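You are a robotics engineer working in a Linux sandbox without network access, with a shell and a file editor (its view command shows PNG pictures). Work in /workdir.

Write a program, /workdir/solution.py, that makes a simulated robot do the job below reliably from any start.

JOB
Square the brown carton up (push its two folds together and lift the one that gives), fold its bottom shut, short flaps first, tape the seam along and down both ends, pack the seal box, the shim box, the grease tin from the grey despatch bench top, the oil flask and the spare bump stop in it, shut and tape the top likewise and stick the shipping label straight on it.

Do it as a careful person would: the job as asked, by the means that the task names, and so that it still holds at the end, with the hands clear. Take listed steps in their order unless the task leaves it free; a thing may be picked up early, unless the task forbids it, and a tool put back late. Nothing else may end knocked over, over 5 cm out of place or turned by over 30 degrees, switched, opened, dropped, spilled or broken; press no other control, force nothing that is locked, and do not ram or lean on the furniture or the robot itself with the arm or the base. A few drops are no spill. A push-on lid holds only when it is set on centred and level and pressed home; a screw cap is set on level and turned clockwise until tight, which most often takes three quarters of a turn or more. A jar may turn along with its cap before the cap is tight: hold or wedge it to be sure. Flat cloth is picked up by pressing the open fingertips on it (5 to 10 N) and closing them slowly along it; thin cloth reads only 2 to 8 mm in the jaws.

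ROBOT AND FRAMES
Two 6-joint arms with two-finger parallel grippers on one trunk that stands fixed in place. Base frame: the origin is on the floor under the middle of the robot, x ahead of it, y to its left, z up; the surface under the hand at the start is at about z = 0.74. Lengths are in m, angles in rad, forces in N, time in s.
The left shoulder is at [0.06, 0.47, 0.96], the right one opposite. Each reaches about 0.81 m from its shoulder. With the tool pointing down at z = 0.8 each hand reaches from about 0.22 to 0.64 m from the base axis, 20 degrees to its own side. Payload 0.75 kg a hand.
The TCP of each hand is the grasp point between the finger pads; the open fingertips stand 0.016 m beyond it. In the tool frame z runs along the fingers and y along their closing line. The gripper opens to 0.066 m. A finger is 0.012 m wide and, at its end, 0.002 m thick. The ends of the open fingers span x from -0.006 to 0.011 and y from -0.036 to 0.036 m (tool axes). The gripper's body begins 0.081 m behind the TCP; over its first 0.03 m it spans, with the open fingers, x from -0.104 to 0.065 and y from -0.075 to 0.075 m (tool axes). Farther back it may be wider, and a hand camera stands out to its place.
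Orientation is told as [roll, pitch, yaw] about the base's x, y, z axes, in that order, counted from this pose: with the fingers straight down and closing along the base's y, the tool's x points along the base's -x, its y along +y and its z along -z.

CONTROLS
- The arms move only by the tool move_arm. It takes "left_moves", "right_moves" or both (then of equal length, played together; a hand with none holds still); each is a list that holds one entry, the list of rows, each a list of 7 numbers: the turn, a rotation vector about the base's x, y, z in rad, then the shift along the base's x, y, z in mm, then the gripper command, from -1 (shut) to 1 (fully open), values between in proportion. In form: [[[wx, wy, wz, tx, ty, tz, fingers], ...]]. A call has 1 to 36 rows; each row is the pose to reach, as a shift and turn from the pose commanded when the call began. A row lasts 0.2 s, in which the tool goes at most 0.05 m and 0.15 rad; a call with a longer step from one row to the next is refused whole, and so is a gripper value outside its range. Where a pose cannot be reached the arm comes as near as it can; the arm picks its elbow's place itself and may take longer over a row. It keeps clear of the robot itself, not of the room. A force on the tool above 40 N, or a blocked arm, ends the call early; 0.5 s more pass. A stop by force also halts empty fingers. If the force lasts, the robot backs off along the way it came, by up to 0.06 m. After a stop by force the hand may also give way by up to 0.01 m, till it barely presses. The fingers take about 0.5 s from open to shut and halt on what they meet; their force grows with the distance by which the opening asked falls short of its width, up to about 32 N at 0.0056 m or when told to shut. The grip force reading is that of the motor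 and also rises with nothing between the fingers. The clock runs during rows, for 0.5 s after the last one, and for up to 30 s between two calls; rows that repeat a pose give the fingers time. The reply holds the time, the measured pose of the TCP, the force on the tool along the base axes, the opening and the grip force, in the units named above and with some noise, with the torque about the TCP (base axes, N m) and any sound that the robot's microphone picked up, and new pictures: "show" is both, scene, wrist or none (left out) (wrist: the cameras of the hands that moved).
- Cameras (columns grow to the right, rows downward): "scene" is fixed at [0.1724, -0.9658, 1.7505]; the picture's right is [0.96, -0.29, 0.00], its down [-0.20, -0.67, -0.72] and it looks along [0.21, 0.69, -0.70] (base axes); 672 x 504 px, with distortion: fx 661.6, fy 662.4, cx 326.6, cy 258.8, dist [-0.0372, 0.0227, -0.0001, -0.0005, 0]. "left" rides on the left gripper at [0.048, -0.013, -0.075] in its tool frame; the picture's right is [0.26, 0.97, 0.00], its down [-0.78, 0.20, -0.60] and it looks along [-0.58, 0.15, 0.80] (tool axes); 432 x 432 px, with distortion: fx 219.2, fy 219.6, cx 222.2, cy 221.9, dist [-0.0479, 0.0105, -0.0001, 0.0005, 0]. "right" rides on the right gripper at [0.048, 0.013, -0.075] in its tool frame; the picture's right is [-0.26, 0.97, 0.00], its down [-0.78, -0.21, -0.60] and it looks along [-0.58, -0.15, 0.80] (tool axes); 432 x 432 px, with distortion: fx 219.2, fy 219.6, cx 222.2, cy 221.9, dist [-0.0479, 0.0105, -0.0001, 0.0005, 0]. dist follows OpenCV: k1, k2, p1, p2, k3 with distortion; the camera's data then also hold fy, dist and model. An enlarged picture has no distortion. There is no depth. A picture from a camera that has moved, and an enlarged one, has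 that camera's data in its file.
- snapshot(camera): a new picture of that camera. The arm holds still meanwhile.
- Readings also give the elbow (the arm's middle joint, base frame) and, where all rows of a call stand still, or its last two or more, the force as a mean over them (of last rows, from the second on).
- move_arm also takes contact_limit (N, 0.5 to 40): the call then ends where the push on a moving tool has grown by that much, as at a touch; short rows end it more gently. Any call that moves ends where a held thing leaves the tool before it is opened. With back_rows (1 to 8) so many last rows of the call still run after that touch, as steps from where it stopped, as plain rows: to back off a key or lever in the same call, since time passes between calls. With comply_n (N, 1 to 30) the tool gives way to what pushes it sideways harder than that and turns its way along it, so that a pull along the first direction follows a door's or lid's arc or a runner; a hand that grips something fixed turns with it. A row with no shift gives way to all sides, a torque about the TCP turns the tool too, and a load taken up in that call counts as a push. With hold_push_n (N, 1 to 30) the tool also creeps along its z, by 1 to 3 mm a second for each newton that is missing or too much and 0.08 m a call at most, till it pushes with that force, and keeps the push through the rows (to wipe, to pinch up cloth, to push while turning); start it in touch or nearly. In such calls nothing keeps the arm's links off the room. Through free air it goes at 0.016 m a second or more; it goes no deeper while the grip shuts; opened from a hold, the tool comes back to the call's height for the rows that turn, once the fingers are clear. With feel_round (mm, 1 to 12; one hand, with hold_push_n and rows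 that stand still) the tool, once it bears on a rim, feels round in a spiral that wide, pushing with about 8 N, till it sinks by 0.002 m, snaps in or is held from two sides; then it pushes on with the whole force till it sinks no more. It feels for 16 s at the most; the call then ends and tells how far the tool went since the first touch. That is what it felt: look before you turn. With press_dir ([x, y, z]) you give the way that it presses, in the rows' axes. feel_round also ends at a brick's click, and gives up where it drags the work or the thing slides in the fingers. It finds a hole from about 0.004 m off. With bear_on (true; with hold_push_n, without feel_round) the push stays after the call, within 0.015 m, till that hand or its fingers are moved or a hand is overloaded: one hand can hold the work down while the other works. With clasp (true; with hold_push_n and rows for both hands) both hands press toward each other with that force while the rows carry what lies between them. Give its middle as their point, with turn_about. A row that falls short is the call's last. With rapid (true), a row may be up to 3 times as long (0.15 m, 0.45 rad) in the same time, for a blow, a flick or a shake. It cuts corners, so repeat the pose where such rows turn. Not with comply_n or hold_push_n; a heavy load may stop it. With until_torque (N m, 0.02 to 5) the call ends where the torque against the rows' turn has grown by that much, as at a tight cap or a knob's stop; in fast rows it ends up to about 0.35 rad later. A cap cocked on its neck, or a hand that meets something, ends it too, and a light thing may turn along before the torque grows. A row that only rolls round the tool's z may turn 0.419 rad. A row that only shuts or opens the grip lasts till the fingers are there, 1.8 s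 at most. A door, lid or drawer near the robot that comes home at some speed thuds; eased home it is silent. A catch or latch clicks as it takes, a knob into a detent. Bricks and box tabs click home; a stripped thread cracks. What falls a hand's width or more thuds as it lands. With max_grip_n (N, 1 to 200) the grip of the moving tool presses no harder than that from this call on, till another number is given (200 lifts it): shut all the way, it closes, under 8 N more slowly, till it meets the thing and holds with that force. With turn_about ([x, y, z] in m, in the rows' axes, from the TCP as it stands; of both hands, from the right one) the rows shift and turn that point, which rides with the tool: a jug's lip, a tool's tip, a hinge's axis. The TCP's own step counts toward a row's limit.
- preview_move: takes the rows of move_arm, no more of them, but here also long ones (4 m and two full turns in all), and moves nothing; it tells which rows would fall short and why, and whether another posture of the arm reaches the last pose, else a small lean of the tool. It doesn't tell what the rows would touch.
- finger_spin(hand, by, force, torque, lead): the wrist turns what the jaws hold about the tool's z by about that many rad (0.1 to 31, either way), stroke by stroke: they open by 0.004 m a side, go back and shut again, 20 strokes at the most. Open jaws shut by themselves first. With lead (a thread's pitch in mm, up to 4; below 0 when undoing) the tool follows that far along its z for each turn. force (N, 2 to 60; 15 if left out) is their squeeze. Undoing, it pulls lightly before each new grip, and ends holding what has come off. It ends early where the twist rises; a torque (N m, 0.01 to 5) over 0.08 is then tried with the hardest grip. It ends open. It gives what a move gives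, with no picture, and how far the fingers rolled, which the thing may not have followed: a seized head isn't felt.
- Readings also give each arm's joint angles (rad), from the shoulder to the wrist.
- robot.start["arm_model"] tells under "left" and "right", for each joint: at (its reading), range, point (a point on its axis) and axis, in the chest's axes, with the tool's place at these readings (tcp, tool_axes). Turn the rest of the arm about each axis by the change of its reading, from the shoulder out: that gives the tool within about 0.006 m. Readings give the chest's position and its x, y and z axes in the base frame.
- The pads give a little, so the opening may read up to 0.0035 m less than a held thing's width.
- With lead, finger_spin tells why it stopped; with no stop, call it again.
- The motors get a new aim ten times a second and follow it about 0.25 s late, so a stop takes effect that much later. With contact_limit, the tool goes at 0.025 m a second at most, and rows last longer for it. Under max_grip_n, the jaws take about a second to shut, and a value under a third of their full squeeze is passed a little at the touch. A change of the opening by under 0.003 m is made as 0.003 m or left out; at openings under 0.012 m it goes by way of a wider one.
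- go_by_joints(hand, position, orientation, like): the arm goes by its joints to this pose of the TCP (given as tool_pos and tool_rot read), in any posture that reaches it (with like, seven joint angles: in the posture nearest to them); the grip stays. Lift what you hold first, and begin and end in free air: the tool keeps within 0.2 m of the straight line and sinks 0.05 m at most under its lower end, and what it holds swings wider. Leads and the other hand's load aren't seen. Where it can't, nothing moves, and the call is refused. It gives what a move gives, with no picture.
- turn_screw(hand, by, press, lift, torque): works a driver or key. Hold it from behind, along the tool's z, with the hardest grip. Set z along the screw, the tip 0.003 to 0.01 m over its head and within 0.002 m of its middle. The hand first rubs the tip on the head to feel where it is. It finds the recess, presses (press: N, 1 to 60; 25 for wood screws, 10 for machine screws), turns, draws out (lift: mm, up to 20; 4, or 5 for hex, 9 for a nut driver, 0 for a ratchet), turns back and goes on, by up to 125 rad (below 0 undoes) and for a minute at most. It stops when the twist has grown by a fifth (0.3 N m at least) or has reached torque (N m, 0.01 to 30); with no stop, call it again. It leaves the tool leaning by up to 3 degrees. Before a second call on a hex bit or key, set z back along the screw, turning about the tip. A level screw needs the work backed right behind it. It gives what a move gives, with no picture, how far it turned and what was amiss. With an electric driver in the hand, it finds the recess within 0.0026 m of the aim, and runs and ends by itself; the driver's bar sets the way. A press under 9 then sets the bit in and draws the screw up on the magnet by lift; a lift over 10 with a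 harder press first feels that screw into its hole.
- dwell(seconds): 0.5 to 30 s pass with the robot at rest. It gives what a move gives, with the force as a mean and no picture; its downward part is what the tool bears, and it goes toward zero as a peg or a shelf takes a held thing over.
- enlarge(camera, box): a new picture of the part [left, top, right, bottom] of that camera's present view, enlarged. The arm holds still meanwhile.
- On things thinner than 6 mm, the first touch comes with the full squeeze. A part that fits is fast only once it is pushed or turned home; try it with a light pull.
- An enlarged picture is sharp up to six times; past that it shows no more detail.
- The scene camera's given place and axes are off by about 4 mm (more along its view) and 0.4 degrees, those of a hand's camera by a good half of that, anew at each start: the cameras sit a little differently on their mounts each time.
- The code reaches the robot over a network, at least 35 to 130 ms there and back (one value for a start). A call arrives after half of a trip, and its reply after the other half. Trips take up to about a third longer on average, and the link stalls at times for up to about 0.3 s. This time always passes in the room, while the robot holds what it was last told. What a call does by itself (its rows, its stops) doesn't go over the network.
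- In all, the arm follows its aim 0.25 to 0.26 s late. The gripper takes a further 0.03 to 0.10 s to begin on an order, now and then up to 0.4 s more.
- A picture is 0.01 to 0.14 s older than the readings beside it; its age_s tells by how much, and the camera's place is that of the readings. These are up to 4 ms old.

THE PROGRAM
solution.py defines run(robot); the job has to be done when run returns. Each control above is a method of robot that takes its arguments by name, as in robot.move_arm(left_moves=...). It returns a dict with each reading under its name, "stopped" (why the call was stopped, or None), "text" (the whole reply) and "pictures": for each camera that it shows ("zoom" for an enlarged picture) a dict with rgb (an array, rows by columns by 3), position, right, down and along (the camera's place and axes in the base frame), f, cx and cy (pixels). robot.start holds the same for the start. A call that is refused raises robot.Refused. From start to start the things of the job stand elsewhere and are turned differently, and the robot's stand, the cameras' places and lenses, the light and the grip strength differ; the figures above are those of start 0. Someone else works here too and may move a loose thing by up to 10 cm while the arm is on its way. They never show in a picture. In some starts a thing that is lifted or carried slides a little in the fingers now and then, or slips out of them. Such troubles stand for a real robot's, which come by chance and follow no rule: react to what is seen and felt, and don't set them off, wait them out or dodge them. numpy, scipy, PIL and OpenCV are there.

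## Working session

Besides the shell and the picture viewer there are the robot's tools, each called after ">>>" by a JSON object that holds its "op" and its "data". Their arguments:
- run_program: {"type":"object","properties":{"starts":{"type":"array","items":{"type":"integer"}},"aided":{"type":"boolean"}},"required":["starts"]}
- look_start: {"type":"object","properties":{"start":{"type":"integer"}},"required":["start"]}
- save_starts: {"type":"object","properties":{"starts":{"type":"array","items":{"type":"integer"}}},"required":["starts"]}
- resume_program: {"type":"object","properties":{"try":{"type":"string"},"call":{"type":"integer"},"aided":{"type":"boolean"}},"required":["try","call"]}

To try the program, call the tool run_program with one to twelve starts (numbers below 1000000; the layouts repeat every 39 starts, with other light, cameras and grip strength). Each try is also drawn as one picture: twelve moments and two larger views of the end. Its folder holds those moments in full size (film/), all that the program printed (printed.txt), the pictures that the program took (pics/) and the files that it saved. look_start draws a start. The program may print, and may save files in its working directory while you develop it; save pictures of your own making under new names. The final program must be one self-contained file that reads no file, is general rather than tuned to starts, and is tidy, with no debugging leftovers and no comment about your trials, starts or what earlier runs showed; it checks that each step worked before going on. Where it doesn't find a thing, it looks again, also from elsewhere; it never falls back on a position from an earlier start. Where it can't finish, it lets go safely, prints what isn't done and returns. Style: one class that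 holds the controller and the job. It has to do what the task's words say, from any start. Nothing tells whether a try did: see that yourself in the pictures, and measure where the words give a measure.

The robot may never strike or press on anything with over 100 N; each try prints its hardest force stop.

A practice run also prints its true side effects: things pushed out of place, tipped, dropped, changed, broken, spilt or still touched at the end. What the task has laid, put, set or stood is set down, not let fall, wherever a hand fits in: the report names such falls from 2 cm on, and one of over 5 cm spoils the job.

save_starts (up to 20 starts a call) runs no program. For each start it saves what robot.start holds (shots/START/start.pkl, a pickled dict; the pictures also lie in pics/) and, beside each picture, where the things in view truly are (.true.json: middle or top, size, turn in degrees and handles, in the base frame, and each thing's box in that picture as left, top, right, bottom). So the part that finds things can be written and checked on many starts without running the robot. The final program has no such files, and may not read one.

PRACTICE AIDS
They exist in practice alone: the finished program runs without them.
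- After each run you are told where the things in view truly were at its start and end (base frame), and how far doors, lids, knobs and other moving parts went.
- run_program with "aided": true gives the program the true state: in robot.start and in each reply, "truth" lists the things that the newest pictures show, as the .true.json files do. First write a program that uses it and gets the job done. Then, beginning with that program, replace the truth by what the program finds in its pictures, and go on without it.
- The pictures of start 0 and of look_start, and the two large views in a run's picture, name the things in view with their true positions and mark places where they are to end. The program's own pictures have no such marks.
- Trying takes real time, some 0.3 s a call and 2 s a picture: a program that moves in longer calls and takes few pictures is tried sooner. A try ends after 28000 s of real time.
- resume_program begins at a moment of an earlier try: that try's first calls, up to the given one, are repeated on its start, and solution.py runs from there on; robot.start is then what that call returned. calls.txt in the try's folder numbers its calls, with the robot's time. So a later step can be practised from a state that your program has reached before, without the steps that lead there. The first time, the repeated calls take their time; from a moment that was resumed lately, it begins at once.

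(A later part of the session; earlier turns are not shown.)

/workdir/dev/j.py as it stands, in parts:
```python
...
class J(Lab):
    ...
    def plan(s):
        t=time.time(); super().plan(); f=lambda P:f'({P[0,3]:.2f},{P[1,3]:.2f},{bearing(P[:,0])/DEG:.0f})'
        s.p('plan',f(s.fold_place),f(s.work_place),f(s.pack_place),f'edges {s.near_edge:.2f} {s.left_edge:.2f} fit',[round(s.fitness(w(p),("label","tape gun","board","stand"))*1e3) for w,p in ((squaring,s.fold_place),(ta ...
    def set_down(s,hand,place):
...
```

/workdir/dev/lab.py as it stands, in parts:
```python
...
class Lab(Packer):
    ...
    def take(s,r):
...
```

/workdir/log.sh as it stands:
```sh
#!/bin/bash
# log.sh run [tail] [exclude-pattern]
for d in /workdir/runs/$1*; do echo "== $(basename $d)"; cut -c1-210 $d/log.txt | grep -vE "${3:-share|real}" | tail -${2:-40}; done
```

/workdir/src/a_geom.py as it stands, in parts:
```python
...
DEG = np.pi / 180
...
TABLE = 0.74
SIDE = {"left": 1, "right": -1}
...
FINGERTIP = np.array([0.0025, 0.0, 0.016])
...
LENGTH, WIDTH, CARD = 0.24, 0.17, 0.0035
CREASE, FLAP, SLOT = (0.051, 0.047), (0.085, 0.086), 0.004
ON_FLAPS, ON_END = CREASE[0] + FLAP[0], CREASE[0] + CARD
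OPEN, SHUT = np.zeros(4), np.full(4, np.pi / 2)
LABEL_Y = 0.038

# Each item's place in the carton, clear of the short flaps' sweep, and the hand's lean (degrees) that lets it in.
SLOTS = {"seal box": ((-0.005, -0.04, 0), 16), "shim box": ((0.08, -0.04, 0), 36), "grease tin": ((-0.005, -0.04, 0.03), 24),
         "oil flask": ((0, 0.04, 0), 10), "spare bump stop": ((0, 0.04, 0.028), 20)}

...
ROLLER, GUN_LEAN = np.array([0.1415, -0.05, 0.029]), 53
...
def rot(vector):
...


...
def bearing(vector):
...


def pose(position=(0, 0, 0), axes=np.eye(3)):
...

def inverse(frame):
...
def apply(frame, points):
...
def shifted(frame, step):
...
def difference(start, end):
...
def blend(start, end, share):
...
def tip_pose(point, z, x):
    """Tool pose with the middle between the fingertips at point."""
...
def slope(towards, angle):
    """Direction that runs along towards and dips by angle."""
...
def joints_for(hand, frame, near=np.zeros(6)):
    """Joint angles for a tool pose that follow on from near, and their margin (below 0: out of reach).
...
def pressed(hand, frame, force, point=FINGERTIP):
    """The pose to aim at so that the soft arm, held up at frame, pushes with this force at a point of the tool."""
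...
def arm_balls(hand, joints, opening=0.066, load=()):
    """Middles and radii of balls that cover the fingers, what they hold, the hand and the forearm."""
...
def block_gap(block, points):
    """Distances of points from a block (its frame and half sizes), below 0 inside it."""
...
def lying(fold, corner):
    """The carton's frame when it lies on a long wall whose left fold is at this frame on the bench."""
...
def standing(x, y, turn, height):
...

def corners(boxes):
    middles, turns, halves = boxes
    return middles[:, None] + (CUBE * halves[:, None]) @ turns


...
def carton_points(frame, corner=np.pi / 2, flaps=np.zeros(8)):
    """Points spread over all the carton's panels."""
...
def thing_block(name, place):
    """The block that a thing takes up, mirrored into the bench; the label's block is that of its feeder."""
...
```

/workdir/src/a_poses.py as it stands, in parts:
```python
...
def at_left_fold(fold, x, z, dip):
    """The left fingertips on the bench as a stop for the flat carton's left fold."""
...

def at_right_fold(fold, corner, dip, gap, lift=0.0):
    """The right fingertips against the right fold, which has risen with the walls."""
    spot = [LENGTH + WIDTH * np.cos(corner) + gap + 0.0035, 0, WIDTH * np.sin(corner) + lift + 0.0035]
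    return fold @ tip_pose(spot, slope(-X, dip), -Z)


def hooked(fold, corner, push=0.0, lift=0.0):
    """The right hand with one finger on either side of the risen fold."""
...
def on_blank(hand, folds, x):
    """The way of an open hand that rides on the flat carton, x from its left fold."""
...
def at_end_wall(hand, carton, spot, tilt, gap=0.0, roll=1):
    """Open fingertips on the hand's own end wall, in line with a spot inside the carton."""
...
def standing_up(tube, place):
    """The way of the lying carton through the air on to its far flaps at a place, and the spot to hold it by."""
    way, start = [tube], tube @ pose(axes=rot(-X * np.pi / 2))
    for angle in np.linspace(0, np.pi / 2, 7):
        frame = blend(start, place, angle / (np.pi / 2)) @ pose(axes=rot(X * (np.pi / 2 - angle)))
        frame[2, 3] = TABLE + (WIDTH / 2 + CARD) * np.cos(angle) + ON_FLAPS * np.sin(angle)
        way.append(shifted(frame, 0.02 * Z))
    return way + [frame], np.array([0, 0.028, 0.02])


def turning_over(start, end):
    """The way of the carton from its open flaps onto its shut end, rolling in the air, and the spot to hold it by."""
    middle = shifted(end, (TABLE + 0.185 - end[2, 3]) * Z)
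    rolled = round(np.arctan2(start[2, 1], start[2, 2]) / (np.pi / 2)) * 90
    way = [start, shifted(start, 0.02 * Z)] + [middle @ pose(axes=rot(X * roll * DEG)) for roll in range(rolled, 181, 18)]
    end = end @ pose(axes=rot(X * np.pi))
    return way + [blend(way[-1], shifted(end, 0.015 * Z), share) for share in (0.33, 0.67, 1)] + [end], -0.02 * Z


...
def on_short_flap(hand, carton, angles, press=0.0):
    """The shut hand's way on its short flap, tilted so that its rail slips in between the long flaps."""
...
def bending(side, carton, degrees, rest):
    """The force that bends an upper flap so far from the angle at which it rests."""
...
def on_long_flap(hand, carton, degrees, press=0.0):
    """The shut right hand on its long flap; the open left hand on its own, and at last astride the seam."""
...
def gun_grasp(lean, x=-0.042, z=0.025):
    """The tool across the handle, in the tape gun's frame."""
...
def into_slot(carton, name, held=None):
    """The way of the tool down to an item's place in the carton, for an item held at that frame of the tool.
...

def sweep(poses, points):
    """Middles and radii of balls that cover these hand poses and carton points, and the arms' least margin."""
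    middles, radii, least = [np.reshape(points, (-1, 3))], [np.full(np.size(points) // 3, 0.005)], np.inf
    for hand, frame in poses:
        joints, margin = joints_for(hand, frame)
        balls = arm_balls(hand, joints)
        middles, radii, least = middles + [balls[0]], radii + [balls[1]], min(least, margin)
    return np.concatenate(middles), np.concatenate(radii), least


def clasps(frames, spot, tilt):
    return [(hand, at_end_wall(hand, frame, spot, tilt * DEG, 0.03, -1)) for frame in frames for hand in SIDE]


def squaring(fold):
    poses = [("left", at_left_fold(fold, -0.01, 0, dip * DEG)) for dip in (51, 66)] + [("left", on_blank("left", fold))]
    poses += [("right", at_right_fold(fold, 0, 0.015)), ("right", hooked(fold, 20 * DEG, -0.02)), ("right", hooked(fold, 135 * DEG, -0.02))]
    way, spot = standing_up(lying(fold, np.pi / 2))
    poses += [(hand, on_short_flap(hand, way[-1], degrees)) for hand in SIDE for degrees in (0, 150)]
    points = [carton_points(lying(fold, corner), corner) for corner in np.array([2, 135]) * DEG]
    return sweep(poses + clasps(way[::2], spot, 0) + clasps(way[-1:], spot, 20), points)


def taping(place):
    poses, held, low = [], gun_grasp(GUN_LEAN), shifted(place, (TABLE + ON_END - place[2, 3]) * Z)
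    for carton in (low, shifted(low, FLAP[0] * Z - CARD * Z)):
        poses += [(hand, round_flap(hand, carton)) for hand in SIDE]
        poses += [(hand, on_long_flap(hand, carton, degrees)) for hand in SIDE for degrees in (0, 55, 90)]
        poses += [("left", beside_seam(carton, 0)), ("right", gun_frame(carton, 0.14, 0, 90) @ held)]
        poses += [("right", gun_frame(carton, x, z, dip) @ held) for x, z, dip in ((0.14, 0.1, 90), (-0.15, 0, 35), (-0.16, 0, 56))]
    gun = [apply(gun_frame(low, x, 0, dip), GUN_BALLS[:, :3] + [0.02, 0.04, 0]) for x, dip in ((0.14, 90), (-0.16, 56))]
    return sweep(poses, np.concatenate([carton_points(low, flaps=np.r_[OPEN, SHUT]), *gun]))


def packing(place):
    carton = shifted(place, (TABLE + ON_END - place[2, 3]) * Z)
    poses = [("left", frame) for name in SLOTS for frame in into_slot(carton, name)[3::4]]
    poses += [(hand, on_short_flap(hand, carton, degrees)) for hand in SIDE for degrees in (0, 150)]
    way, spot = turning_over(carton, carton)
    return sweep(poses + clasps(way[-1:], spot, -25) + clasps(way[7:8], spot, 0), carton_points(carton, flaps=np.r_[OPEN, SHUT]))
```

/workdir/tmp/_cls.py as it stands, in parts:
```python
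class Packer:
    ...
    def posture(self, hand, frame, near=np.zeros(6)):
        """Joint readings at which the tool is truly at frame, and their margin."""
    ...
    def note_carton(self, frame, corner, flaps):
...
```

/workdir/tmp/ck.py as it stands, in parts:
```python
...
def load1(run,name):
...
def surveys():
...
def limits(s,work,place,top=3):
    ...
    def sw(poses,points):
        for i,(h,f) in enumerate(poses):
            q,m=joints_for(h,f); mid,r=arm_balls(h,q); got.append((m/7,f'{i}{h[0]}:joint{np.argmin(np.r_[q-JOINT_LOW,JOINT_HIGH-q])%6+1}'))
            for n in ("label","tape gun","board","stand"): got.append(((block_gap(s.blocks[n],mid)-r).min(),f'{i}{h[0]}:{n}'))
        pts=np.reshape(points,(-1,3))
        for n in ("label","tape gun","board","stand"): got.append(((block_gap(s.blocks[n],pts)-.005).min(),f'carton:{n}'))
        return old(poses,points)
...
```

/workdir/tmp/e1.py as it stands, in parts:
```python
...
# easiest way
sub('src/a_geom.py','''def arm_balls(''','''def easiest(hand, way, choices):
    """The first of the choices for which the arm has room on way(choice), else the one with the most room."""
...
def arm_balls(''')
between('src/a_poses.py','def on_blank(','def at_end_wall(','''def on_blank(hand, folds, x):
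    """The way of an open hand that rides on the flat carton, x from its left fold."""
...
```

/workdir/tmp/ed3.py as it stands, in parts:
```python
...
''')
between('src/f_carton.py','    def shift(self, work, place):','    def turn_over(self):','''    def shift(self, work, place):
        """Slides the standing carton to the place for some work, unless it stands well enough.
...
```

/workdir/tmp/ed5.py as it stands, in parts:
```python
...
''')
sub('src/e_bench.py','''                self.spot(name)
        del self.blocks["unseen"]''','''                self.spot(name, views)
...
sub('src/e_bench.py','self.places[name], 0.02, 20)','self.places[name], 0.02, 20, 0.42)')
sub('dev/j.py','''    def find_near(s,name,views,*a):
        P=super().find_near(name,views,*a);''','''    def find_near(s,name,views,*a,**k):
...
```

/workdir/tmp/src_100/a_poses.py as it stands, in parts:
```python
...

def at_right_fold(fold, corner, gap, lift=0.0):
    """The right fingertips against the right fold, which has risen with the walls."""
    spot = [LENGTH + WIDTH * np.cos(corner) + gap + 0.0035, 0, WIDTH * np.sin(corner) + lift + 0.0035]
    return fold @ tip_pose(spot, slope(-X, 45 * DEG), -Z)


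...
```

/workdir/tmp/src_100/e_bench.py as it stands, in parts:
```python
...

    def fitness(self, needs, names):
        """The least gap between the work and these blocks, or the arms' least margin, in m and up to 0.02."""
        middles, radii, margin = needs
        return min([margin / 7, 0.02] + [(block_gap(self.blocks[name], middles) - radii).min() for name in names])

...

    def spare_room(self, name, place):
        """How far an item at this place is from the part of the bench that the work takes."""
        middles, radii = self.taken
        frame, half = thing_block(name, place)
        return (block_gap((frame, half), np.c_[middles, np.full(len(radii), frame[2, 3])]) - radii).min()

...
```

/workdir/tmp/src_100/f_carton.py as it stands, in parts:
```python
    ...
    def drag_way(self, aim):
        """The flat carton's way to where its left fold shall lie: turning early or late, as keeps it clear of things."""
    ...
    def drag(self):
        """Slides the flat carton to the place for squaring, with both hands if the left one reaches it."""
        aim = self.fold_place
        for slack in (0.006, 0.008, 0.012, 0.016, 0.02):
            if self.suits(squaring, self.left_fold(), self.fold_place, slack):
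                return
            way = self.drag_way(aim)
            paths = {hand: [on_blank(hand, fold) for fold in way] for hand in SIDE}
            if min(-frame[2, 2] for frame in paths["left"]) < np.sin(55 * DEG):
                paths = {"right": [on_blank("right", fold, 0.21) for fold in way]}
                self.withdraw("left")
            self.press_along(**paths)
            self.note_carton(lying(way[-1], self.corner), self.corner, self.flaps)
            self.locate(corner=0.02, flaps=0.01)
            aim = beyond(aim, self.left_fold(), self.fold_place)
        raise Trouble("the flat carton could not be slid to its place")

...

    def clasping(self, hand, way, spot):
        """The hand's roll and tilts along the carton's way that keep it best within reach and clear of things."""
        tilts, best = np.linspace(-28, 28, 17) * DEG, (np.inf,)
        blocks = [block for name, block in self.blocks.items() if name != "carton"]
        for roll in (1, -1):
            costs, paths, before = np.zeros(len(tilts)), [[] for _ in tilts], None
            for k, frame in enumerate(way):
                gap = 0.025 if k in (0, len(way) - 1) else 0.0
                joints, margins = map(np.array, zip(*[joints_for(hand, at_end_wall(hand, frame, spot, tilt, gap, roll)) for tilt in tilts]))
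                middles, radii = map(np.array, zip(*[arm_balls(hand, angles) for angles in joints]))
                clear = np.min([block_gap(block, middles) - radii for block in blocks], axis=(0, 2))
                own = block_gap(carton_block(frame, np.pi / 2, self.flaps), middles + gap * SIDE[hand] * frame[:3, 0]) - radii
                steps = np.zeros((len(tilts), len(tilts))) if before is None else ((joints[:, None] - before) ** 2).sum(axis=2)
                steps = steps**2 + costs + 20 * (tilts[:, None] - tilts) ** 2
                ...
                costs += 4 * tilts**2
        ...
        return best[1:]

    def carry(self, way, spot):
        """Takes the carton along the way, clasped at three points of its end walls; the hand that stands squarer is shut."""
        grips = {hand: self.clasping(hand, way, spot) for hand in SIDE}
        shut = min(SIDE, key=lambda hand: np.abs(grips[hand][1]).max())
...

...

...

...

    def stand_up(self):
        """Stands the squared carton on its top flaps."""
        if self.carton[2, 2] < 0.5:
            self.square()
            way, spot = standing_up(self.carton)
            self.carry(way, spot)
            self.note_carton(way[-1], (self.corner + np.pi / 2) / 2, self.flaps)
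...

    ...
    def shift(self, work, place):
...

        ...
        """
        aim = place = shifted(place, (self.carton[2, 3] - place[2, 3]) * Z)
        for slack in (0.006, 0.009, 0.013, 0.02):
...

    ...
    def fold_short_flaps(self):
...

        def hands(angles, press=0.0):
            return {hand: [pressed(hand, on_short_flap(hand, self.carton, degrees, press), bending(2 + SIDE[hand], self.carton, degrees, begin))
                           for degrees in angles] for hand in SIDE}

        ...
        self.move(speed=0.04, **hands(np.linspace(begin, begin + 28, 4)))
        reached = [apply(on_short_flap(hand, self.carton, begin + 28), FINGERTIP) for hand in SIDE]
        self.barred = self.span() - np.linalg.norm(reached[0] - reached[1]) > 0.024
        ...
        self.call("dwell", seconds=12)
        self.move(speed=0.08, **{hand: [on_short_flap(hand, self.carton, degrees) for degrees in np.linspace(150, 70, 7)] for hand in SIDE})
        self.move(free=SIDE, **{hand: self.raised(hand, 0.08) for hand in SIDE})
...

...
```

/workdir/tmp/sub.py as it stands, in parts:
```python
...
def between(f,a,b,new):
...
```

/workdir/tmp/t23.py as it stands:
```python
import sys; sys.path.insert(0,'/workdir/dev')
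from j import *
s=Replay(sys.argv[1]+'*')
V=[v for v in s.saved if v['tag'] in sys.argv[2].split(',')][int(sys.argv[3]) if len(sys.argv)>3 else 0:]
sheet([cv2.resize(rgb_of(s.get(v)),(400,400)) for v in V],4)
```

```bash
cd /workdir/tmp; python3 - <<'E'
from ck import *
np.set_printoptions(precision=2)
for fx,fy,yaw in ((.33,-.07,-90),(.35,-.06,-98),(.33,-.1,-82),(.37,.04,-90),(.44,.04,-82)):
  F=standing(fx,fy,yaw*DEG,0)
  print(fx,fy,yaw)
  for dip in (45,55,65,75,85):
    o=[]
    for c in (0,30,75):
        P=at_right_fold(F,c*DEG,dip*DEG,0.0); q,m=joints_for('right',P); mid,r=arm_balls('right',q); loc=apply(inverse(F),mid); low=loc[:,2]-r<.06
        o.append(f'J4 {q[3]:.2f} J5 {q[4]:.2f} J6 {q[5]:.2f} m {m:.2f}'+(f' reach {((loc[:,0]+r)[low].max()-.41)*1e3:.0f}' if c==0 else ''))
    print('  ',dip,' | '.join(o))
E
```

```text
0.33 -0.07 -90
   45 J4 0.80 J5 1.00 J6 -2.79 m 0.26 reach 128 | J4 0.76 J5 1.15 J6 -2.57 m 0.48 | J4 0.87 J5 1.16 J6 -2.21 m 0.77
   55 J4 0.75 J5 0.85 J6 -2.68 m 0.37 reach 121 | J4 0.67 J5 1.03 J6 -2.43 m 0.62 | J4 0.71 J5 1.08 J6 -2.00 m 0.80
   65 J4 0.67 J5 0.69 J6 -2.51 m 0.49 reach 111 | J4 0.54 J5 0.91 J6 -2.24 m 0.71 | J4 0.51 J5 1.03 J6 -1.76 m 0.83
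   75 J4 0.50 J5 0.55 J6 -2.26 m 0.35 reach 42 | J4 0.36 J5 0.82 J6 -1.99 m 0.62 | J4 0.30 J5 1.02 J6 -1.51 m 0.82
   85 J4 0.20 J5 0.46 J6 -1.86 m 0.26 reach 31 | J4 0.12 J5 0.77 J6 -1.69 m 0.57 | J4 0.09 J5 1.05 J6 -1.27 m 0.85
0.35 -0.06 -98
   45 J4 0.94 J5 0.89 J6 -2.91 m 0.14 reach 128 | J4 0.85 J5 1.06 J6 -2.61 m 0.44 | J4 0.95 J5 1.05 J6 -2.13 m 0.62
   55 J4 0.93 J5 0.73 J6 -2.79 m 0.26 reach 121 | J4 0.76 J5 0.93 J6 -2.42 m 0.60 | J4 0.76 J5 0.97 J6 -1.87 m 0.67
   65 J4 0.85 J5 0.58 J6 -2.59 m 0.38 reach 111 | J4 0.61 J5 0.83 J6 -2.17 m 0.59 | J4 0.52 J5 0.94 J6 -1.58 m 0.73
   75 J4 0.65 J5 0.44 J6 -2.26 m 0.24 reach 42 | J4 0.39 J5 0.75 J6 -1.85 m 0.55 | J4 0.29 J5 0.96 J6 -1.30 m 0.76
   85 J4 0.25 J5 0.37 J6 -1.73 m 0.17 reach 31 | J4 0.13 J5 0.73 J6 -1.50 m 0.53 | J4 0.09 J5 1.03 J6 -1.06 m 0.83
0.33 -0.1 -82
   45 J4 0.66 J5 1.18 J6 -2.66 m 0.39 reach 128 | J4 0.66 J5 1.31 J6 -2.53 m 0.52 | J4 0.76 J5 1.31 J6 -2.27 m 0.78
   55 J4 0.60 J5 1.02 J6 -2.58 m 0.47 reach 121 | J4 0.57 J5 1.17 J6 -2.43 m 0.62 | J4 0.63 J5 1.22 J6 -2.12 m 0.93
   65 J4 0.51 J5 0.86 J6 -2.46 m 0.59 reach 111 | J4 0.46 J5 1.05 J6 -2.29 m 0.76 | J4 0.48 J5 1.15 J6 -1.94 m 0.95
   75 J4 0.37 J5 0.72 J6 -2.28 m 0.52 reach 42 | J4 0.31 J5 0.94 J6 -2.11 m 0.74 | J4 0.29 J5 1.10 J6 -1.75 m 0.90
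   85 J4 0.15 J5 0.60 J6 -2.00 m 0.40 reach 31 | J4 0.11 J5 0.85 J6 -1.89 m 0.65 | J4 0.10 J5 1.09 J6 -1.54 m 0.89
0.37 0.04 -90
   45 J4 1.10 J5 0.90 J6 -2.70 m 0.35 reach 128 | J4 0.99 J5 1.00 J6 -2.41 m 0.64 | J4 1.00 J5 0.96 J6 -1.98 m 0.76
   55 J4 1.00 J5 0.75 J6 -2.52 m 0.53 reach 121 | J4 0.84 J5 0.88 J6 -2.19 m 0.68 | J4 0.76 J5 0.92 J6 -1.72 m 0.72
   65 J4 0.82 J5 0.61 J6 -2.27 m 0.41 reach 111 | J4 0.62 J5 0.80 J6 -1.93 m 0.60 | J4 0.51 J5 0.93 J6 -1.45 m 0.73
   75 J4 0.53 J5 0.53 J6 -1.90 m 0.33 reach 42 | J4 0.37 J5 0.77 J6 -1.63 m 0.57 | J4 0.28 J5 0.99 J6 -1.21 m 0.79
   85 J4 0.17 J5 0.52 J6 -1.46 m 0.32 reach 31 | J4 0.12 J5 0.80 J6 -1.33 m 0.60 | J4 0.08 J5 1.09 J6 -1.02 m 0.89
0.44 0.04 -82
   45 J4 0.85 J5 1.15 J6 -2.35 m 0.40 reach 128 | J4 0.83 J5 1.23 J6 -2.19 m 0.61 | J4 0.86 J5 1.21 J6 -1.92 m 0.77
   55 J4 0.72 J5 1.02 J6 -2.22 m 0.47 reach 121 | J4 0.68 J5 1.14 J6 -2.06 m 0.67 | J4 0.67 J5 1.17 J6 -1.75 m 0.80
   65 J4 0.56 J5 0.92 J6 -2.06 m 0.53 reach 111 | J4 0.50 J5 1.07 J6 -1.90 m 0.71 | J4 0.47 J5 1.17 J6 -1.58 m 0.81
   75 J4 0.35 J5 0.85 J6 -1.84 m 0.56 reach 42 | J4 0.31 J5 1.03 J6 -1.72 m 0.73 | J4 0.27 J5 1.20 J6 -1.42 m 0.81
   85 J4 0.12 J5 0.82 J6 -1.60 m 0.57 reach 31 | J4 0.10 J5 1.02 J6 -1.52 m 0.74 | J4 0.09 J5 1.27 J6 -1.28 m 0.78
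```

```bash
cd /workdir; cat > tmp/e2.py <<'E'
import sys; sys.path.insert(0,'tmp'); from sub import *
sub('src/a_poses.py','''def at_right_fold(fold, corner, dip, gap, lift=0.0):''','''def at_right_fold(fold, corner, gap, lift=0.0):''')
sub('src/a_poses.py','''    spot = [LENGTH + WIDTH * np.cos(corner) + gap + 0.0035, 0, WIDTH * np.sin(corner) + lift + 0.0035]
    return fold @ tip_pose(spot, slope(-X, dip), -Z)''','''    spot = [LENGTH + WIDTH * np.cos(corner) + gap + 0.005, 0, WIDTH * np.sin(corner) + lift + 0.0015]
    return fold @ tip_pose(spot, slope(-X, 74 * DEG), -Z)''')
between('src/a_poses.py','def sweep(','def taping(','''def sweep(poses, points):
    """Middles and radii of balls that cover these hand poses and carton points, and the arms' least margin."""
    middles, radii, least = [np.reshape(points, (-1, 3))], [np.zeros(np.size(points) // 3)], np.inf
    for hand, frame in poses:
        joints, margin = joints_for(hand, frame)
        balls = arm_balls(hand, joints)
        middles, radii, least = middles + [balls[0]], radii + [balls[1]], min(least, margin)
    return np.concatenate(middles), np.concatenate(radii), least


def clasps(frame, spot, tilt):
    return [(hand, at_end_wall(hand, frame, spot, tilt * DEG, 0.025, -1)) for hand in SIDE]


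def at_height(place, height):
    return shifted(place, (TABLE + height - place[2, 3]) * Z)


def squaring(fold):
    poses = [("left", at_left_fold(fold, -0.01, 0, dip * DEG)) for dip in (51, 66)] + [("right", at_right_fold(fold, 0, 0.012))]
    poses += [("right", hooked(fold, degrees * DEG, -0.02)) for degrees in (20, 135)]
    points = [carton_points(lying(fold, corner), corner) for corner in np.array([2, 130]) * DEG]
    return sweep(poses + clasps(lying(fold, np.pi / 2), STANDING_SPOT, 0), points)


''')
sub('src/a_poses.py','''gun_grasp(GUN_LEAN), shifted(place, (TABLE + ON_END - place[2, 3]) * Z)
    for carton in (low, shifted(low, FLAP[0] * Z - CARD * Z)):''','''gun_grasp(GUN_LEAN), at_height(place, ON_END)
    for carton in (low, at_height(place, ON_FLAPS)):''')
between('src/a_poses.py','def packing(',None,'''def packing(place):
    low, high = at_height(place, ON_END), at_height(place, ON_FLAPS)
    poses = [("left", frame) for name in SLOTS for frame in into_slot(low, name)[3::4]]
    poses += [(hand, frame) for hand in SIDE for carton in (low, high) for frame in on_short_flap(hand, carton, (0, 150))]
    way = turning_over(low, low)
    poses += clasps(high, STANDING_SPOT, 8) + clasps(way[-1], TURNING_SPOT, -25) + clasps(way[7], TURNING_SPOT, 0)
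    return sweep(poses, carton_points(low, flaps=np.r_[OPEN, SHUT]))


''')
sub('src/a_poses.py','''on to its far flaps at a place, and the spot to hold it by."""''','''on to its far flaps at a place."""''')
sub('src/a_poses.py','''    return way + [frame], np.array([0, 0.028, 0.02])''','''    return way + [frame]''')
sub('src/a_poses.py','''rolling in the air, and the spot to hold it by."""
    middle = shifted(end, (TABLE + 0.185 - end[2, 3]) * Z)''','''rolling in the air."""
    middle = at_height(end, 0.185)''')
sub('src/a_poses.py','''+ [end], -0.02 * Z''','''+ [end]''')
sub('src/a_poses.py','''def at_height(place, height):
    return shifted(place, (TABLE + height - place[2, 3]) * Z)


''','')
sub('src/a_geom.py','''def corners(boxes):''','''def at_height(place, height):
    return shifted(place, (TABLE + height - place[2, 3]) * Z)


def corners(boxes):''')
sub('src/a_geom.py','''LABEL_Y = 0.038
''','''LABEL_Y = 0.038

# Spots inside the carton that the hands clasp it in line with, to stand it up and to turn it over.
STANDING_SPOT, TURNING_SPOT = np.array([0, 0.028, 0.02]), np.array([0, 0, -0.02])
''')
between('src/e_bench.py','    def fitness(','    def spare_room(','''    def misfit(self, needs, names):
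        """How much room the work lacks: at the arms' limits, and between these blocks and the arms or the carton."""
        middles, radii, margin = needs
        lacks = [0.02 - margin / 7]
        for name in names:
            gaps = block_gap(self.blocks[name], middles) - radii
            lacks += [0.02 - gaps[radii > 0].min(), 0.7 * (0.022 - gaps[radii == 0].min())]
        return np.linalg.norm(np.maximum(lacks, 0))

    def best_place(self, places, work):
        """The first of the places where the work has room and is within reach, else the one that comes nearest to it."""
        best = np.inf, None
        for place in places:
            misfit = self.misfit(work(place), ("label", "tape gun", "board", "stand"))
            if misfit < best[0] - 0.001:
                best = misfit, place
            if misfit < 0.001:
                break
        return best[1]

    def suits(self, work, place, planned, slack):
        """Whether a place near the planned one is about as good for the work."""
        names = set(self.blocks) - {"bench", "carton"}
        near = np.abs(difference(place, planned) * [1, 1, 0, 0, 0, 0.2]).max() < 0.025 + 2 * slack
        return near and self.misfit(work(place), names) < self.misfit(work(planned), names) + slack

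    def places_near(self, x, y, degrees, height, turns):
        """Frames on the bench about a wanted one, nearest first."""
        steps = product((0, 0.02, 0.04, -0.02, -0.04), np.arange(-0.18, 0.07, 0.02), turns)
        steps = sorted(steps, key=lambda step: np.linalg.norm(np.array(step) * [1.3, 1, 0.003]))
        return [standing(x + dx, y + dy, (degrees + turn) * DEG, height) for dx, dy, turn in steps if x + dx > self.near_edge + 0.085]

    def plan(self):
        """Chooses the places for squaring, taping and packing, and notes what part of the bench they take."""
        edge = self.near_edge
        self.fold_place = self.best_place(self.places_near(max(0.36, edge + 0.11), 0.04, -90, 0, (0, 8, -8, 16, -16)), squaring)
        self.work_place = self.best_place(self.places_near(max(0.35, edge + 0.12), -0.1, -38, ON_END, (0, 8, -8, -16)), taping)
        self.pack_place = self.best_place(self.places_near(max(0.35, edge + 0.13), -0.05, -75, ON_END, (0, 6, -8, -16)), packing)
        points = [carton_points(lying(fold, 0.03), 0.03) for fold in self.drag_way(self.fold_place)]
        points += [carton_points(frame) for frame in standing_up(lying(self.fold_place, np.pi / 2), self.pack_place)]
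        points += [carton_points(blend(self.pack_place, self.work_place, share)) for share in (0.3, 0.6)]
        poses = [("left", on_blank("left", [self.fold_place], 0.045)[0])]
        needs = squaring(self.fold_place), taping(self.work_place), packing(self.pack_place), sweep(poses, points)
        middles, radii = (np.concatenate([need[k] for need in needs]) for k in (0, 1))
        low = middles[:, 2] - radii < TABLE + 0.05
        self.taken = middles[low, :2], np.maximum(radii[low], 0.005)

''')
sub('src/f_carton.py','''            paths = {hand: [on_blank(hand, fold) for fold in way] for hand in SIDE}''','''            paths = {"left": on_blank("left", way, 0.045), "right": on_blank("right", way, 0.33)}''')
sub('src/f_carton.py','''[on_blank("right", fold, 0.21) for fold in way]''','''on_blank("right", way, 0.21)''')
sub('src/f_carton.py','''    def clasping(self, hand, way, spot):''','''    def clasping(self, hand, way, spot, steepest):''')
sub('src/f_carton.py','''np.linspace(-28, 28, 17) * DEG''','''np.arange(-steepest, steepest + 1, 4) * DEG''')
sub('src/f_carton.py','''    def carry(self, way, spot):''','''    def carry(self, way, spot, steepest):''')
sub('src/f_carton.py','''self.clasping(hand, way, spot) for''','''self.clasping(hand, way, spot, steepest) for''')
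sub('src/f_carton.py','''        """Stands the squared carton on its top flaps."""''','''        """Stands the squared carton on its top flaps; the open tube slips from hands that tilt much."""''')
sub('src/f_carton.py','''            way, spot = standing_up(self.carton)
            self.carry(way, spot)''','''            way = standing_up(self.carton, self.pack_place)
            self.carry(way, STANDING_SPOT, 12)''')
sub('src/f_carton.py','''            way, spot = turning_over(''','''            way = turning_over(''')
sub('src/f_carton.py','''                self.carry(way, spot)''','''                self.carry(way, TURNING_SPOT, 28)''')
sub('src/f_carton.py','''place = shifted(place, (self.carton[2, 3] - place[2, 3]) * Z)''','''place = at_height(place, self.carton[2, 3] - TABLE)''')
sub('src/f_carton.py','''            return {hand: [pressed(hand, on_short_flap(hand, self.carton, degrees, press), bending(2 + SIDE[hand], self.carton, degrees, begin))
                           for degrees in angles] for hand in SIDE}''','''            return {hand: [pressed(hand, frame, bending(2 + SIDE[hand], self.carton, degrees, begin))
                           for degrees, frame in zip(angles, on_short_flap(hand, self.carton, angles, press))] for hand in SIDE}''')
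sub('src/f_carton.py','''apply(on_short_flap(hand, self.carton, begin + 28), FINGERTIP)''','''apply(on_short_flap(hand, self.carton, [begin + 28])[0], FINGERTIP)''')
sub('src/f_carton.py','''[on_short_flap(hand, self.carton, degrees) for degrees in np.linspace(150, 70, 7)]''','''on_short_flap(hand, self.carton, np.linspace(150, 70, 7))''')
sub('dev/j.py','s.fitness(','s.misfit(')
E
python3 tmp/e2.py; cd tmp; cat > t31.py <<'E'
from ck import *
f=lambda P:f'({P[0,3]:.2f},{P[1,3]:.2f},{bearing(P[:,0])/DEG:.0f})'
S=surveys()
for k in (map(int,sys.argv[1:]) if sys.argv[1:] else S):
    s=S[k]; L=s.places['label']
    if L[0,0]<0: s.places['label']=L@pose(axes=rot(Z*np.pi)); s.blocks['label']=thing_block('label',s.places['label'])
    t=time.time(); print(k,end=' '); s.plan(); 
    for w,p in ((squaring,s.fold_place),(taping,s.work_place),(packing,s.pack_place)):
        l=limits(s,w,p,6)
        if l: print('     ',w.__name__,l)
    print(f'      {time.time()-t:.0f}s')
E
sed -i 's/(block_gap(s.blocks\[n\],pts)-.005).min()/block_gap(s.blocks[n],pts).min()/' ck.py; python3 t31.py
```

```text
1 [63 104] plan (0.39,0.04,-90) (0.38,-0.08,-38) (0.39,-0.03,-75) edges 0.28 0.40 fit [0, 0, 0]
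      packing 3l:joint2 20
      1s
2 [63 101] plan (0.36,0.04,-90) (0.37,-0.10,-30) (0.36,-0.03,-83) edges 0.23 0.35 fit [0, 0, 0]
      1s
3 [63 98] plan (0.39,0.04,-90) (0.38,-0.08,-38) (0.39,-0.03,-75) edges 0.28 0.35 fit [0, 0, 0]
      packing 3l:joint2 20
      1s
4 [63 102] plan (0.34,-0.14,-90) (0.35,-0.12,-38) (0.35,-0.05,-83) edges 0.19 0.25 fit [14, 2, 0]
      squaring 2r:tape gun 8 carton:label 13 1l:joint2 16
      taping carton:stand 19 21l:joint2 20
      3s
7 [63 103] plan (0.34,-0.04,-90) (0.37,-0.10,-38) (0.35,-0.05,-83) edges 0.20 0.36 fit [5, 0, 0]
      squaring 2r:tape gun 15
      1s
9 [63 118] plan (0.34,0.02,-90) (0.37,-0.10,-38) (0.35,-0.05,-83) edges 0.21 0.35 fit [2, 0, 0]
      squaring carton:label 20
      0s
10 [68 121] plan (0.32,-0.08,-90) (0.35,-0.12,-38) (0.31,-0.05,-83) edges 0.18 0.30 fit [40, 4, 4]
      squaring carton:label -12 2r:tape gun -6 carton:stand 1 carton:tape gun 10 0l:label 12 5l:label 17
      taping carton:label 17 carton:stand 19 21l:joint2 20
      packing carton:label 17 20l:joint6 19
      11s
12 [63 124] plan (0.36,0.10,-90) (0.37,-0.10,-38) (0.35,-0.05,-83) edges 0.20 0.50 fit [0, 0, 0]
      1s
13 [63 112] plan (0.34,-0.02,-90) (0.37,-0.10,-38) (0.35,-0.05,-83) edges 0.20 0.40 fit [14, 0, 0]
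      squaring 2r:tape gun 7 carton:label 13
      1s
25 [63 112] plan (0.44,0.04,-90) (0.43,-0.06,-38) (0.44,0.01,-69) edges 0.33 0.35 fit [0, 23, 0]
      taping 21l:joint2 -3 23r:joint3 3 8l:joint2 18 24r:joint2 19
      5s
```

>>> {"op": "resume_program", "data": {"try": "100_start4", "call": 284, "aided": true}}

```text
start 4: the program ran to its end; ended at 630 s after 97 calls; force stops 0; side effects: none; picture: runs/103_start4/film.png
truly, at the start (base frame, m): brown carton middle [0.411, -0.306, 0.742], turned -100.0 degrees; seal box middle [0.334, 0.146, 0.756], turned 15.0 degrees; brown carton inside top [0.367, -0.298, 0.828], turned -100.0 degrees; shim box middle [0.26, -0.079, 0.751], turned 85.0 degrees; grease tin middle [0.344, -0.108, 0.753], turned -83.0 degrees; oil flask middle [0.389, -0.007, 0.755], turned 24.0 degrees; spare bump stop middle [0.441, 0.099, 0.76], turned 37.0 degrees; shipping label middle [0.525, -0.005, 0.815], turned -90.0 degrees; label feeder middle [0.551, -0.005, 0.777], turned -90.0 degrees; brown carton back wall middle [0.38, -0.473, 0.752], turned to 178.0 degrees (shut 90.0, open 0.0); brown carton back bottom flap middle [0.288, -0.457, 0.752], turned to 0.0 degrees (shut 90.0, open 0.0); brown carton back top flap middle [0.473, -0.49, 0.752], turned to 0.0 degrees (shut 90.0, open 0.0); brown carton right wall middle [0.374, -0.508, 0.745], turned to 2.0 degrees (shut 90.0, open 0.0); brown carton left bottom flap middle [0.329, -0.256, 0.749], turned to 0.0 degrees (shut 90.0, open 0.0); brown carton right bottom flap middle [0.286, -0.492, 0.745], turned to -0.0 degrees (shut 90.0, open 0.0); brown carton right top flap middle [0.463, -0.524, 0.745], turned to -0.0 degrees (shut 90.0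, open 0.0)
truly, at the end (base frame, m): brown carton middle [0.299, -0.198, 0.876], turned -34.0 degrees; seal box middle [0.45, 0.203, 0.756], turned -35.0 degrees; brown carton inside top [0.348, -0.127, 0.921], turned -34.0 degrees; shim box middle [0.235, 0.194, 0.751], turned 75.0 degrees; grease tin middle [0.523, 0.122, 0.753], turned -56.0 degrees; oil flask middle [0.579, 0.181, 0.755], turned -30.0 degrees; spare bump stop middle [0.253, 0.119, 0.76], turned 0.0 degrees; shipping label middle [0.525, -0.005, 0.815], turned -90.0 degrees; brown carton front bottom flap middle [0.324, -0.163, 0.927], turned to 90.2 degrees (shut 90.0, open 0.0); brown carton left wall middle [0.25, -0.059, 0.876], turned to 88.0 degrees (shut 90.0, open 0.0); brown carton left bottom flap middle [0.285, -0.085, 0.923], turned to 90.0 degrees (shut 90.0, open 0.0); brown carton back wall middle [0.402, -0.058, 0.876], turned to 92.0 degrees (shut 90.0, open 0.0); brown carton back bottom flap middle [0.378, -0.094, 0.927], turned to 90.3 degrees (shut 90.0, open 0.0); brown carton right wall middle [0.451, -0.197, 0.876], turned to 88.0 degrees (shut 90.0, open 0.0); brown carton front top flap middle [0.3, -0.197, 0.783], turned to 1.4 degrees (shut 90.0, open 0.0); red tape gun middle [0.409, -0.702, 0.769], turned 5.0 degrees
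truly, parts that move: brown carton back wall turns from 90 (shut) to 0 (open) degrees: 178 at the start, 45 to 178 on the way, 92 at the end; brown carton back bottom flap turns from 90 (shut) to 0 (open) degrees: 0 at the start, -1.5 to 90.3 on the way, 90.3 at the end; brown carton back top flap turns from 90 (shut) to 0 (open) degrees: 0 at the start, 0 to 3.2 on the way, 2 at the end; brown carton right wall turns from 90 (shut) to 0 (open) degrees: 2 at the start, 2 to 135 on the way, 88 at the end; brown carton left bottom flap turns from 90 (shut) to 0 (open) degrees: 0 at the start, 0 to 147.8 on the way, 90 at the end; brown carton right bottom flap turns from 90 (shut) to 0 (open) degrees: -0 at the start, -0 to 147.4 on the way, 90 at the end; brown carton right top flap turns from 90 (shut) to 0 (open) degrees: -0 at the start, -0 to 0.1 on the way, 0.1 at the end; brown carton left wall turns from 90 (shut) to 0 (open) degrees: 2 at the start, 2 to 96.3 on the way, 88 at the end
```

```bash
cd /workdir; ./log.sh 103 100 'find|share|real' | sed -E 's/^\[([0-9]+) [0-9]+\] +//' | cut -c1-150
```

```text
== 103_start4
locate [ 0.346 -0.127] -38 err [-4. -2.  0. -0.] moved [-4. -7.  0.] th 88/88 [-1 87 -1 87] [ 0 90 -1 90 -1  0  2  1]
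sight 0.63 [  1.1  -3.1   7.1  -0.4 -17.7  -0.5] err (array([-1., -6.,  1.]), array([ 0., -0.,  1.]))
roll [ 0.154  0.016 90.     0.     0.   ] -> [154.  -2.  14.] o0.0218
true roller [151.  -8.  15.] dip 90 axle [-0.04 -1.   -0.  ]
roll [ 0.136  0.009 90.    -2.5    0.   ] -> [138.  -0.   7.] o0.0218
true roller [136.  -4.   8.] dip 89 axle [-0.06 -1.   -0.  ]
text heard: rip, rip
roll [ 0.138  0.045 90.    -4.5    0.   ] -> [130.   1.  45.] o0.0221
true roller [136.  -4.  43.] dip 86 axle [-0.02 -1.   -0.  ]
roll [ 0.138  0.055 90.    -3.5    0.   ] -> [127.   3.  57.] o0.0221
true roller [133.  -3.  56.] dip 87 axle [-0.01 -1.   -0.  ]
roll [ 0.138  0.06  90.    -3.5    0.   ] -> [123.   3.  62.] o0.0221
true roller [130.  -1.  60.] dip 88 axle [-0.08 -1.   -0.  ]
roll [ 0.138  0.064 90.    -3.5    0.   ] -> [115.   5.  67.] o0.0218
true roller [115.   1.  66.] dip 91 axle [-0.07 -1.    0.  ]
text heard: rip
roll [ 0.111  0.066 88.     0.    -7.   ] -> [112.   1.  65.] o0.0218
true roller [111.  -4.  65.] dip 87 axle [-0.01 -1.   -0.  ]
text heard: rip, rip
roll [ 0.04   0.066 80.    -1.    -8.   ] -> [37.  2. 65.] o0.0218
true roller [36.  2. 65.] dip 79 axle [-0.03 -1.   -0.  ]
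text heard: rip, rip, rip, rip, rip
roll [-0.1    0.066 35.    -1.    -6.5  ] -> [-104.    1.   63.] o0.0218
true roller [-102.   12.   66.] dip 34 axle [-0.05 -1.   -0.  ]
roll [-0.115  0.066 35.    -1.    -6.   ] -> [-123.   -0.   63.] o0.0218
true roller [-121.   13.   64.] dip 34 axle [-0.05 -1.   -0.02]
roll [-0.12   0.066 35.    -1.    -6.   ] -> [-133.   -2.   53.] o0.0218
true roller [-133.   10.   53.] dip 36 axle [-0.07 -1.   -0.02]
roll [-0.13   0.044 35.     3.     0.   ] -> [-130.    0.   43.] o0.0218
true roller [-134.   14.   39.] dip 36 axle [-0.03 -1.    0.02]
text heard: rip
roll [-0.13   0.016 35.     5.     0.   ] -> [-122.    2.   18.] o0.0222
true roller [-134.   16.    7.] dip 39 axle [-0.03 -1.    0.02]
text heard: rip, snap
roll [-0.13   0.017 56.     3.5    0.   ] -> [-122.   -0.   16.] o0.0224
true roller [-138.   14.    9.] dip 60 axle [-0.02 -1.    0.02]
roll [-0.07   0.125 66.     0.     0.   ] -> [-70.   2. 125.] o0.0224
true roller [-87.  14. 120.] dip 71 axle [-0.05 -1.    0.  ]
locate [ 0.348 -0.128] -35 err [-3.  1.  1. -1.] moved [ 2. -1.  3.] th 88/88 [90 90 90 90] [90 90 90 90  1  0  2  1]
tape [1. 1. 1.]
END
```

```bash
cd /workdir; ./log.sh 100_start25 400 'find|share|real|set_down' | awk 'substr($1,2)+0>=520' | cut -c1-220 | head -40
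```

```text
[522 889] locate [0.43  0.017] -72 err [-4. -1.  2.  0.] moved [-0. -0.  0.] th 93/92 [ 0  7  0 -1] [ 2  0 -1  0 90 90 90 90]
[535 911] locate [0.433 0.028] -65 err [-5. -1.  1.  0.] moved [ 3. 11.  7.] th 92/92 [ -7   6 -10  -2] [ -8   0 -10   0  90  90  90  90]
[561 960] locate [0.433 0.028] -65 err [-6.  1.  2.  0.] moved [0. 0. 0.] th 92/92 [ -7  87 -10  87] [ -8  87 -10  91  90  90  90  90]
[561 960] RECOVER the carton was not found in the shape that it should have ['attempt', 'fold_short_flaps', 'locate']
[561 960] L [0.422 0.214 1.03 ] e[2. 1. 1.] F[-1  0  1] o0.0660 R [ 0.432 -0.157  1.027] e[ 1. -0. -2.] F[-9 -5 -3] o0.0658
[575 974] locate [0.434 0.026] -65 err [-4. -1.  2. -0.] moved [ 1. -2. -0.] th 92/92 [-10  87 -10 142] [ -8  87 -10  91  90  90  90  90]
[596 1017] locate [0.435 0.026] -65 err [-4. -1.  2.  0.] moved [ 0. -1.  0.] th 92/92 [-10  87 -10  88] [ -8  88 -10  91  90  90  90  90]
[617 1047] locate [ 0.408 -0.056] -38 err [-4. -1.  2.  0.] moved [-20.   4.   0.] th 92/92 [-6 89 -9 88] [ -7  88 -10  91  90  90  90  90]
[643 1098] sight 0.61 [  1.9  -1.5  -1.1  -0.1 -12.7  -0.4] err (array([-3., -3., -1.]), array([ 0., -0., -1.]))
[664 1141] RECOVER the roller did not get over the near edge ['attempt', 'seal', 'run_tape', 'tape_near_end']
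[664 1141] L [0.43  0.021 0.86 ] e[-0. -1. 20.] F[ 0  3 25] o0.0660 R [0.171 0.128 0.976] e[-1.  0. -0.] F[  2 -24  -5] o0.0218
[666 1144] text stopped in row 3 (right hand): the force on the tool passed its limit at 40 N (the readings are from after the stop); the commanded pose is now the measured one
[666 1144] RECOVER the right hand has no free way to [ 0.54 -0.66  0.88] ['attempt', 'recover', 'let_go', 'return_gun', 'travel']
[666 1144] L [0.438 0.032 0.911] e[0. 0. 0.] F[-11   8  -3] o0.0660 R [0.169 0.129 0.959] e[0. 0. 0.] F[  2 -17  -6] o0.0218
[668 1148] text stopped in row 4 (right hand): the force on the tool passed its limit at 40 N (the readings are from after the stop); the commanded pose is now the measured one
[668 1148] RECOVER the right hand has no free way to [ 0.54 -0.66  0.88] ['attempt', 'recover', 'let_go', 'return_gun', 'travel']
[668 1148] L [0.445 0.036 0.997] e[0. 0. 0.] F[10 -7  3] o0.0660 R [0.169 0.131 0.961] e[0. 0. 0.] F[  1 -12  -5] o0.0218
[670 1152] text stopped in row 4 (right hand): the force on the tool passed its limit at 40 N (the readings are from after the stop); the commanded pose is now the measured one
[670 1152] RECOVER the right hand has no free way to [ 0.54 -0.66  0.88] ['attempt', 'recover', 'let_go', 'return_gun', 'travel']
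[670 1152] L [0.45  0.044 1.084] e[0. 0. 0.] F[ 6 -3  2] o0.0660 R [0.168 0.134 0.965] e[0. 0. 0.] F[ 1 -7 -4] o0.0218
```

```bash
cd /workdir; grep -n "" runs/100_start25/log.txt | awk -F'[][ ]' '$2+0>=617 && $2+0<=664' | cut -c1-200; ls runs/100_start25/pics | tail -22 | tr '\n' ' '; python3 tmp/t23.py 100_start25 gun
```

```text
120:[617 1047] locate [ 0.408 -0.056] -38 err [-4. -1.  2.  0.] moved [-20.   4.   0.] th 92/92 [-6 89 -9 88] [ -7  88 -10  91  90  90  90  90]
121:[617 1047]   share 0.48
122:[628 1068] find tape gun [ 0.566 -0.624] 26 err [-0.  2.] -1 
123:[631 1074] find tape gun [ 0.566 -0.626] 27 err [-0.  0.] 0 
124:[634 1077] find tape gun [ 0.565 -0.627] 27 err [-1. -1.] 0 
125:[643 1098] sight 0.61 [  1.9  -1.5  -1.1  -0.1 -12.7  -0.4] err (array([-3., -3., -1.]), array([ 0., -0., -1.]))
126:[664 1141] RECOVER the roller did not get over the near edge ['attempt', 'seal', 'run_tape', 'tape_near_end']
127:[664 1141] L [0.43  0.021 0.86 ] e[-0. -1. 20.] F[ 0  3 25] o0.0660 R [0.171 0.128 0.976] e[-1.  0. -0.] F[  2 -24  -5] o0.0218
653_left.json 653_left.png 655_right.json 655_right.png 656_scene.json 656_scene.png 659_left.json 659_left.png 661_right.json 661_right.png 662_scene.json 662_scene.png 673_right.json 673_right.png 676_right.json 676_right.png 679_right.json 679_right.png 687_left.json 687_left.png 688_scene.json 688_scene.png 
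```

View /workdir/tmp/m1.png

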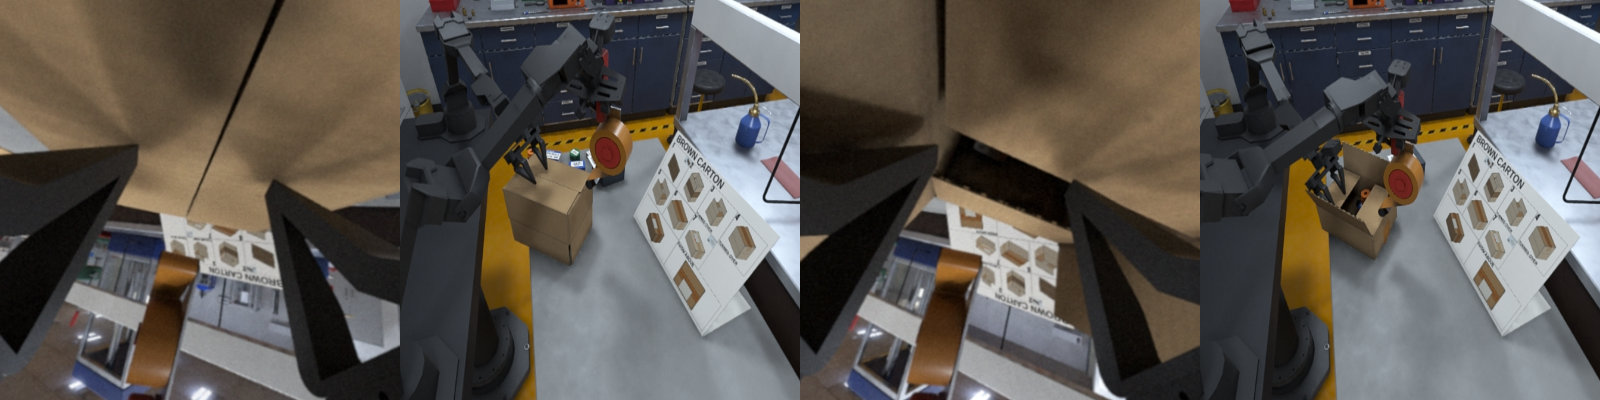

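```bash
cd /workdir; ls runs/100_start25 runs/100_start25/film; sed -n '617,627p' runs/100_start25/calls.txt; cd tmp; python3 - <<'E'
from ck import *
np.set_printoptions(precision=2)
s=load1('100_start25','short2'); s.note_carton(standing(.408,-.056,-38*DEG,ON_END),92*DEG,np.r_[np.array([-6,89,-9,88])*DEG,SHUT])
begin=-9
for h in SIDE:
    q=np.zeros(6)
    for d,p in [(begin,-.025),(begin,-.012)]+[(d,.004) for d in (begin,10,30,45,60,75,90)]:
        P=on_long_flap(h,s.carton,d,p); Q=pressed(h,P,bending(1+SIDE[h],s.carton,d,begin)*[1,1,0]); q,m=s.posture(h,Q,q); print(h,d,q,round(m,2),(apply(inverse(s.carton)@P,FINGERTIP)*1e3).round(0),(apply(inverse(s.carton)@Q,FINGERTIP)*1e3).round(0))
E
```

```text
runs/100_start25:
calls.txt
ck_bottom.pkl
ck_clear.pkl
ck_grease.pkl
ck_oil.pkl
ck_seal.pkl
ck_shim.pkl
ck_short1.pkl
ck_short2.pkl
ck_spare.pkl
ck_square.pkl
ck_stand.pkl
ck_survey.pkl
ck_turn.pkl
film
film.png
log.txt
pics
printed.txt
solution.py
views.pkl

runs/100_start25/film:
00_0s.png
01_54s.png
02_143s.png
03_227s.png
04_389s.png
05_537s.png
06_675s.png
07_760s.png
08_911s.png
09_969s.png
10_1047s.png
11_1152s.png
617 1046.9 s snapshot
618 1048.8 s move_arm
619 1051.5 s move_arm
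620 1052.7 s move_arm
621 1053.7 s move_arm
622 1057.5 s move_arm
623 1060.0 s move_arm
624 1061.2 s move_arm
625 1063.0 s move_arm
626 1066.4 s move_arm
627 1067.5 s dwell
left -9 [ 0.84  0.46  1.55 -0.05  0.51  0.26] 0.28 [-26.  89. 103.] [-26.  89. 103.]
left -9 [ 0.87  0.46  1.54 -0.08  0.52  0.31] 0.29 [-26.  76. 105.] [-26.  76. 105.]
left -9 [ 0.9   0.47  1.52 -0.12  0.54  0.37] 0.31 [-26.  60. 107.] [-26.  60. 107.]
left 10 [ 0.95  0.47  1.51 -0.03  0.53  0.35] 0.29 [-26.  43. 109.] [-31.  24. 110.]
left 30 [0.94 0.48 1.52 0.2  0.48 0.21] 0.24 [-26.  26. 107.] [-33.   4. 107.]
left 45 [0.92 0.49 1.54 0.41 0.44 0.06] 0.2 [-26.  16. 101.] [-32.  -2. 101.]
left 60 [0.93 0.52 1.54 0.41 0.41 0.07] 0.17 [-26.   7.  90.] [-30.  -5.  90.]
left 75 [ 1.    0.57  1.49 -0.1   0.45  0.49] 0.21 [-26.   0.  71.] [-28.  -6.  71.]
left 90 [ 1.06  0.63  1.44 -0.45  0.55  0.75] 0.31 [-26.  -2.  50.] [-26.  -2.  50.]
right -9 [0.6  0.26 1.82 0.53 1.08 0.9 ] 0.86 [   5. -124.  102.] [   5. -124.  102.]
right -9 [0.61 0.29 1.76 0.52 1.09 0.92] 0.87 [   5. -111.  104.] [   5. -111.  104.]
right -9 [0.63 0.33 1.69 0.51 1.11 0.95] 0.89 [  5. -95. 106.] [  5. -95. 106.]
right 10 [0.64 0.39 1.6  0.51 1.14 0.98] 0.83 [  5. -76. 106.] [  4. -75. 108.]
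right 30 [0.65 0.45 1.51 0.5  1.14 1.  ] 0.77 [  5. -57. 100.] [  4. -55. 102.]
right 45 [0.66 0.5  1.47 0.5  1.14 1.01] 0.72 [  5. -45.  91.] [  4. -44.  92.]
right 60 [0.66 0.55 1.43 0.51 1.13 1.  ] 0.68 [  5. -36.  78.] [  5. -35.  80.]
right 75 [0.66 0.58 1.42 0.51 1.11 0.99] 0.64 [  5. -31.  64.] [  5. -30.  65.]
right 90 [0.66 0.61 1.43 0.52 1.09 0.98] 0.61 [  5. -29.  52.] [  5. -29.  52.]
```

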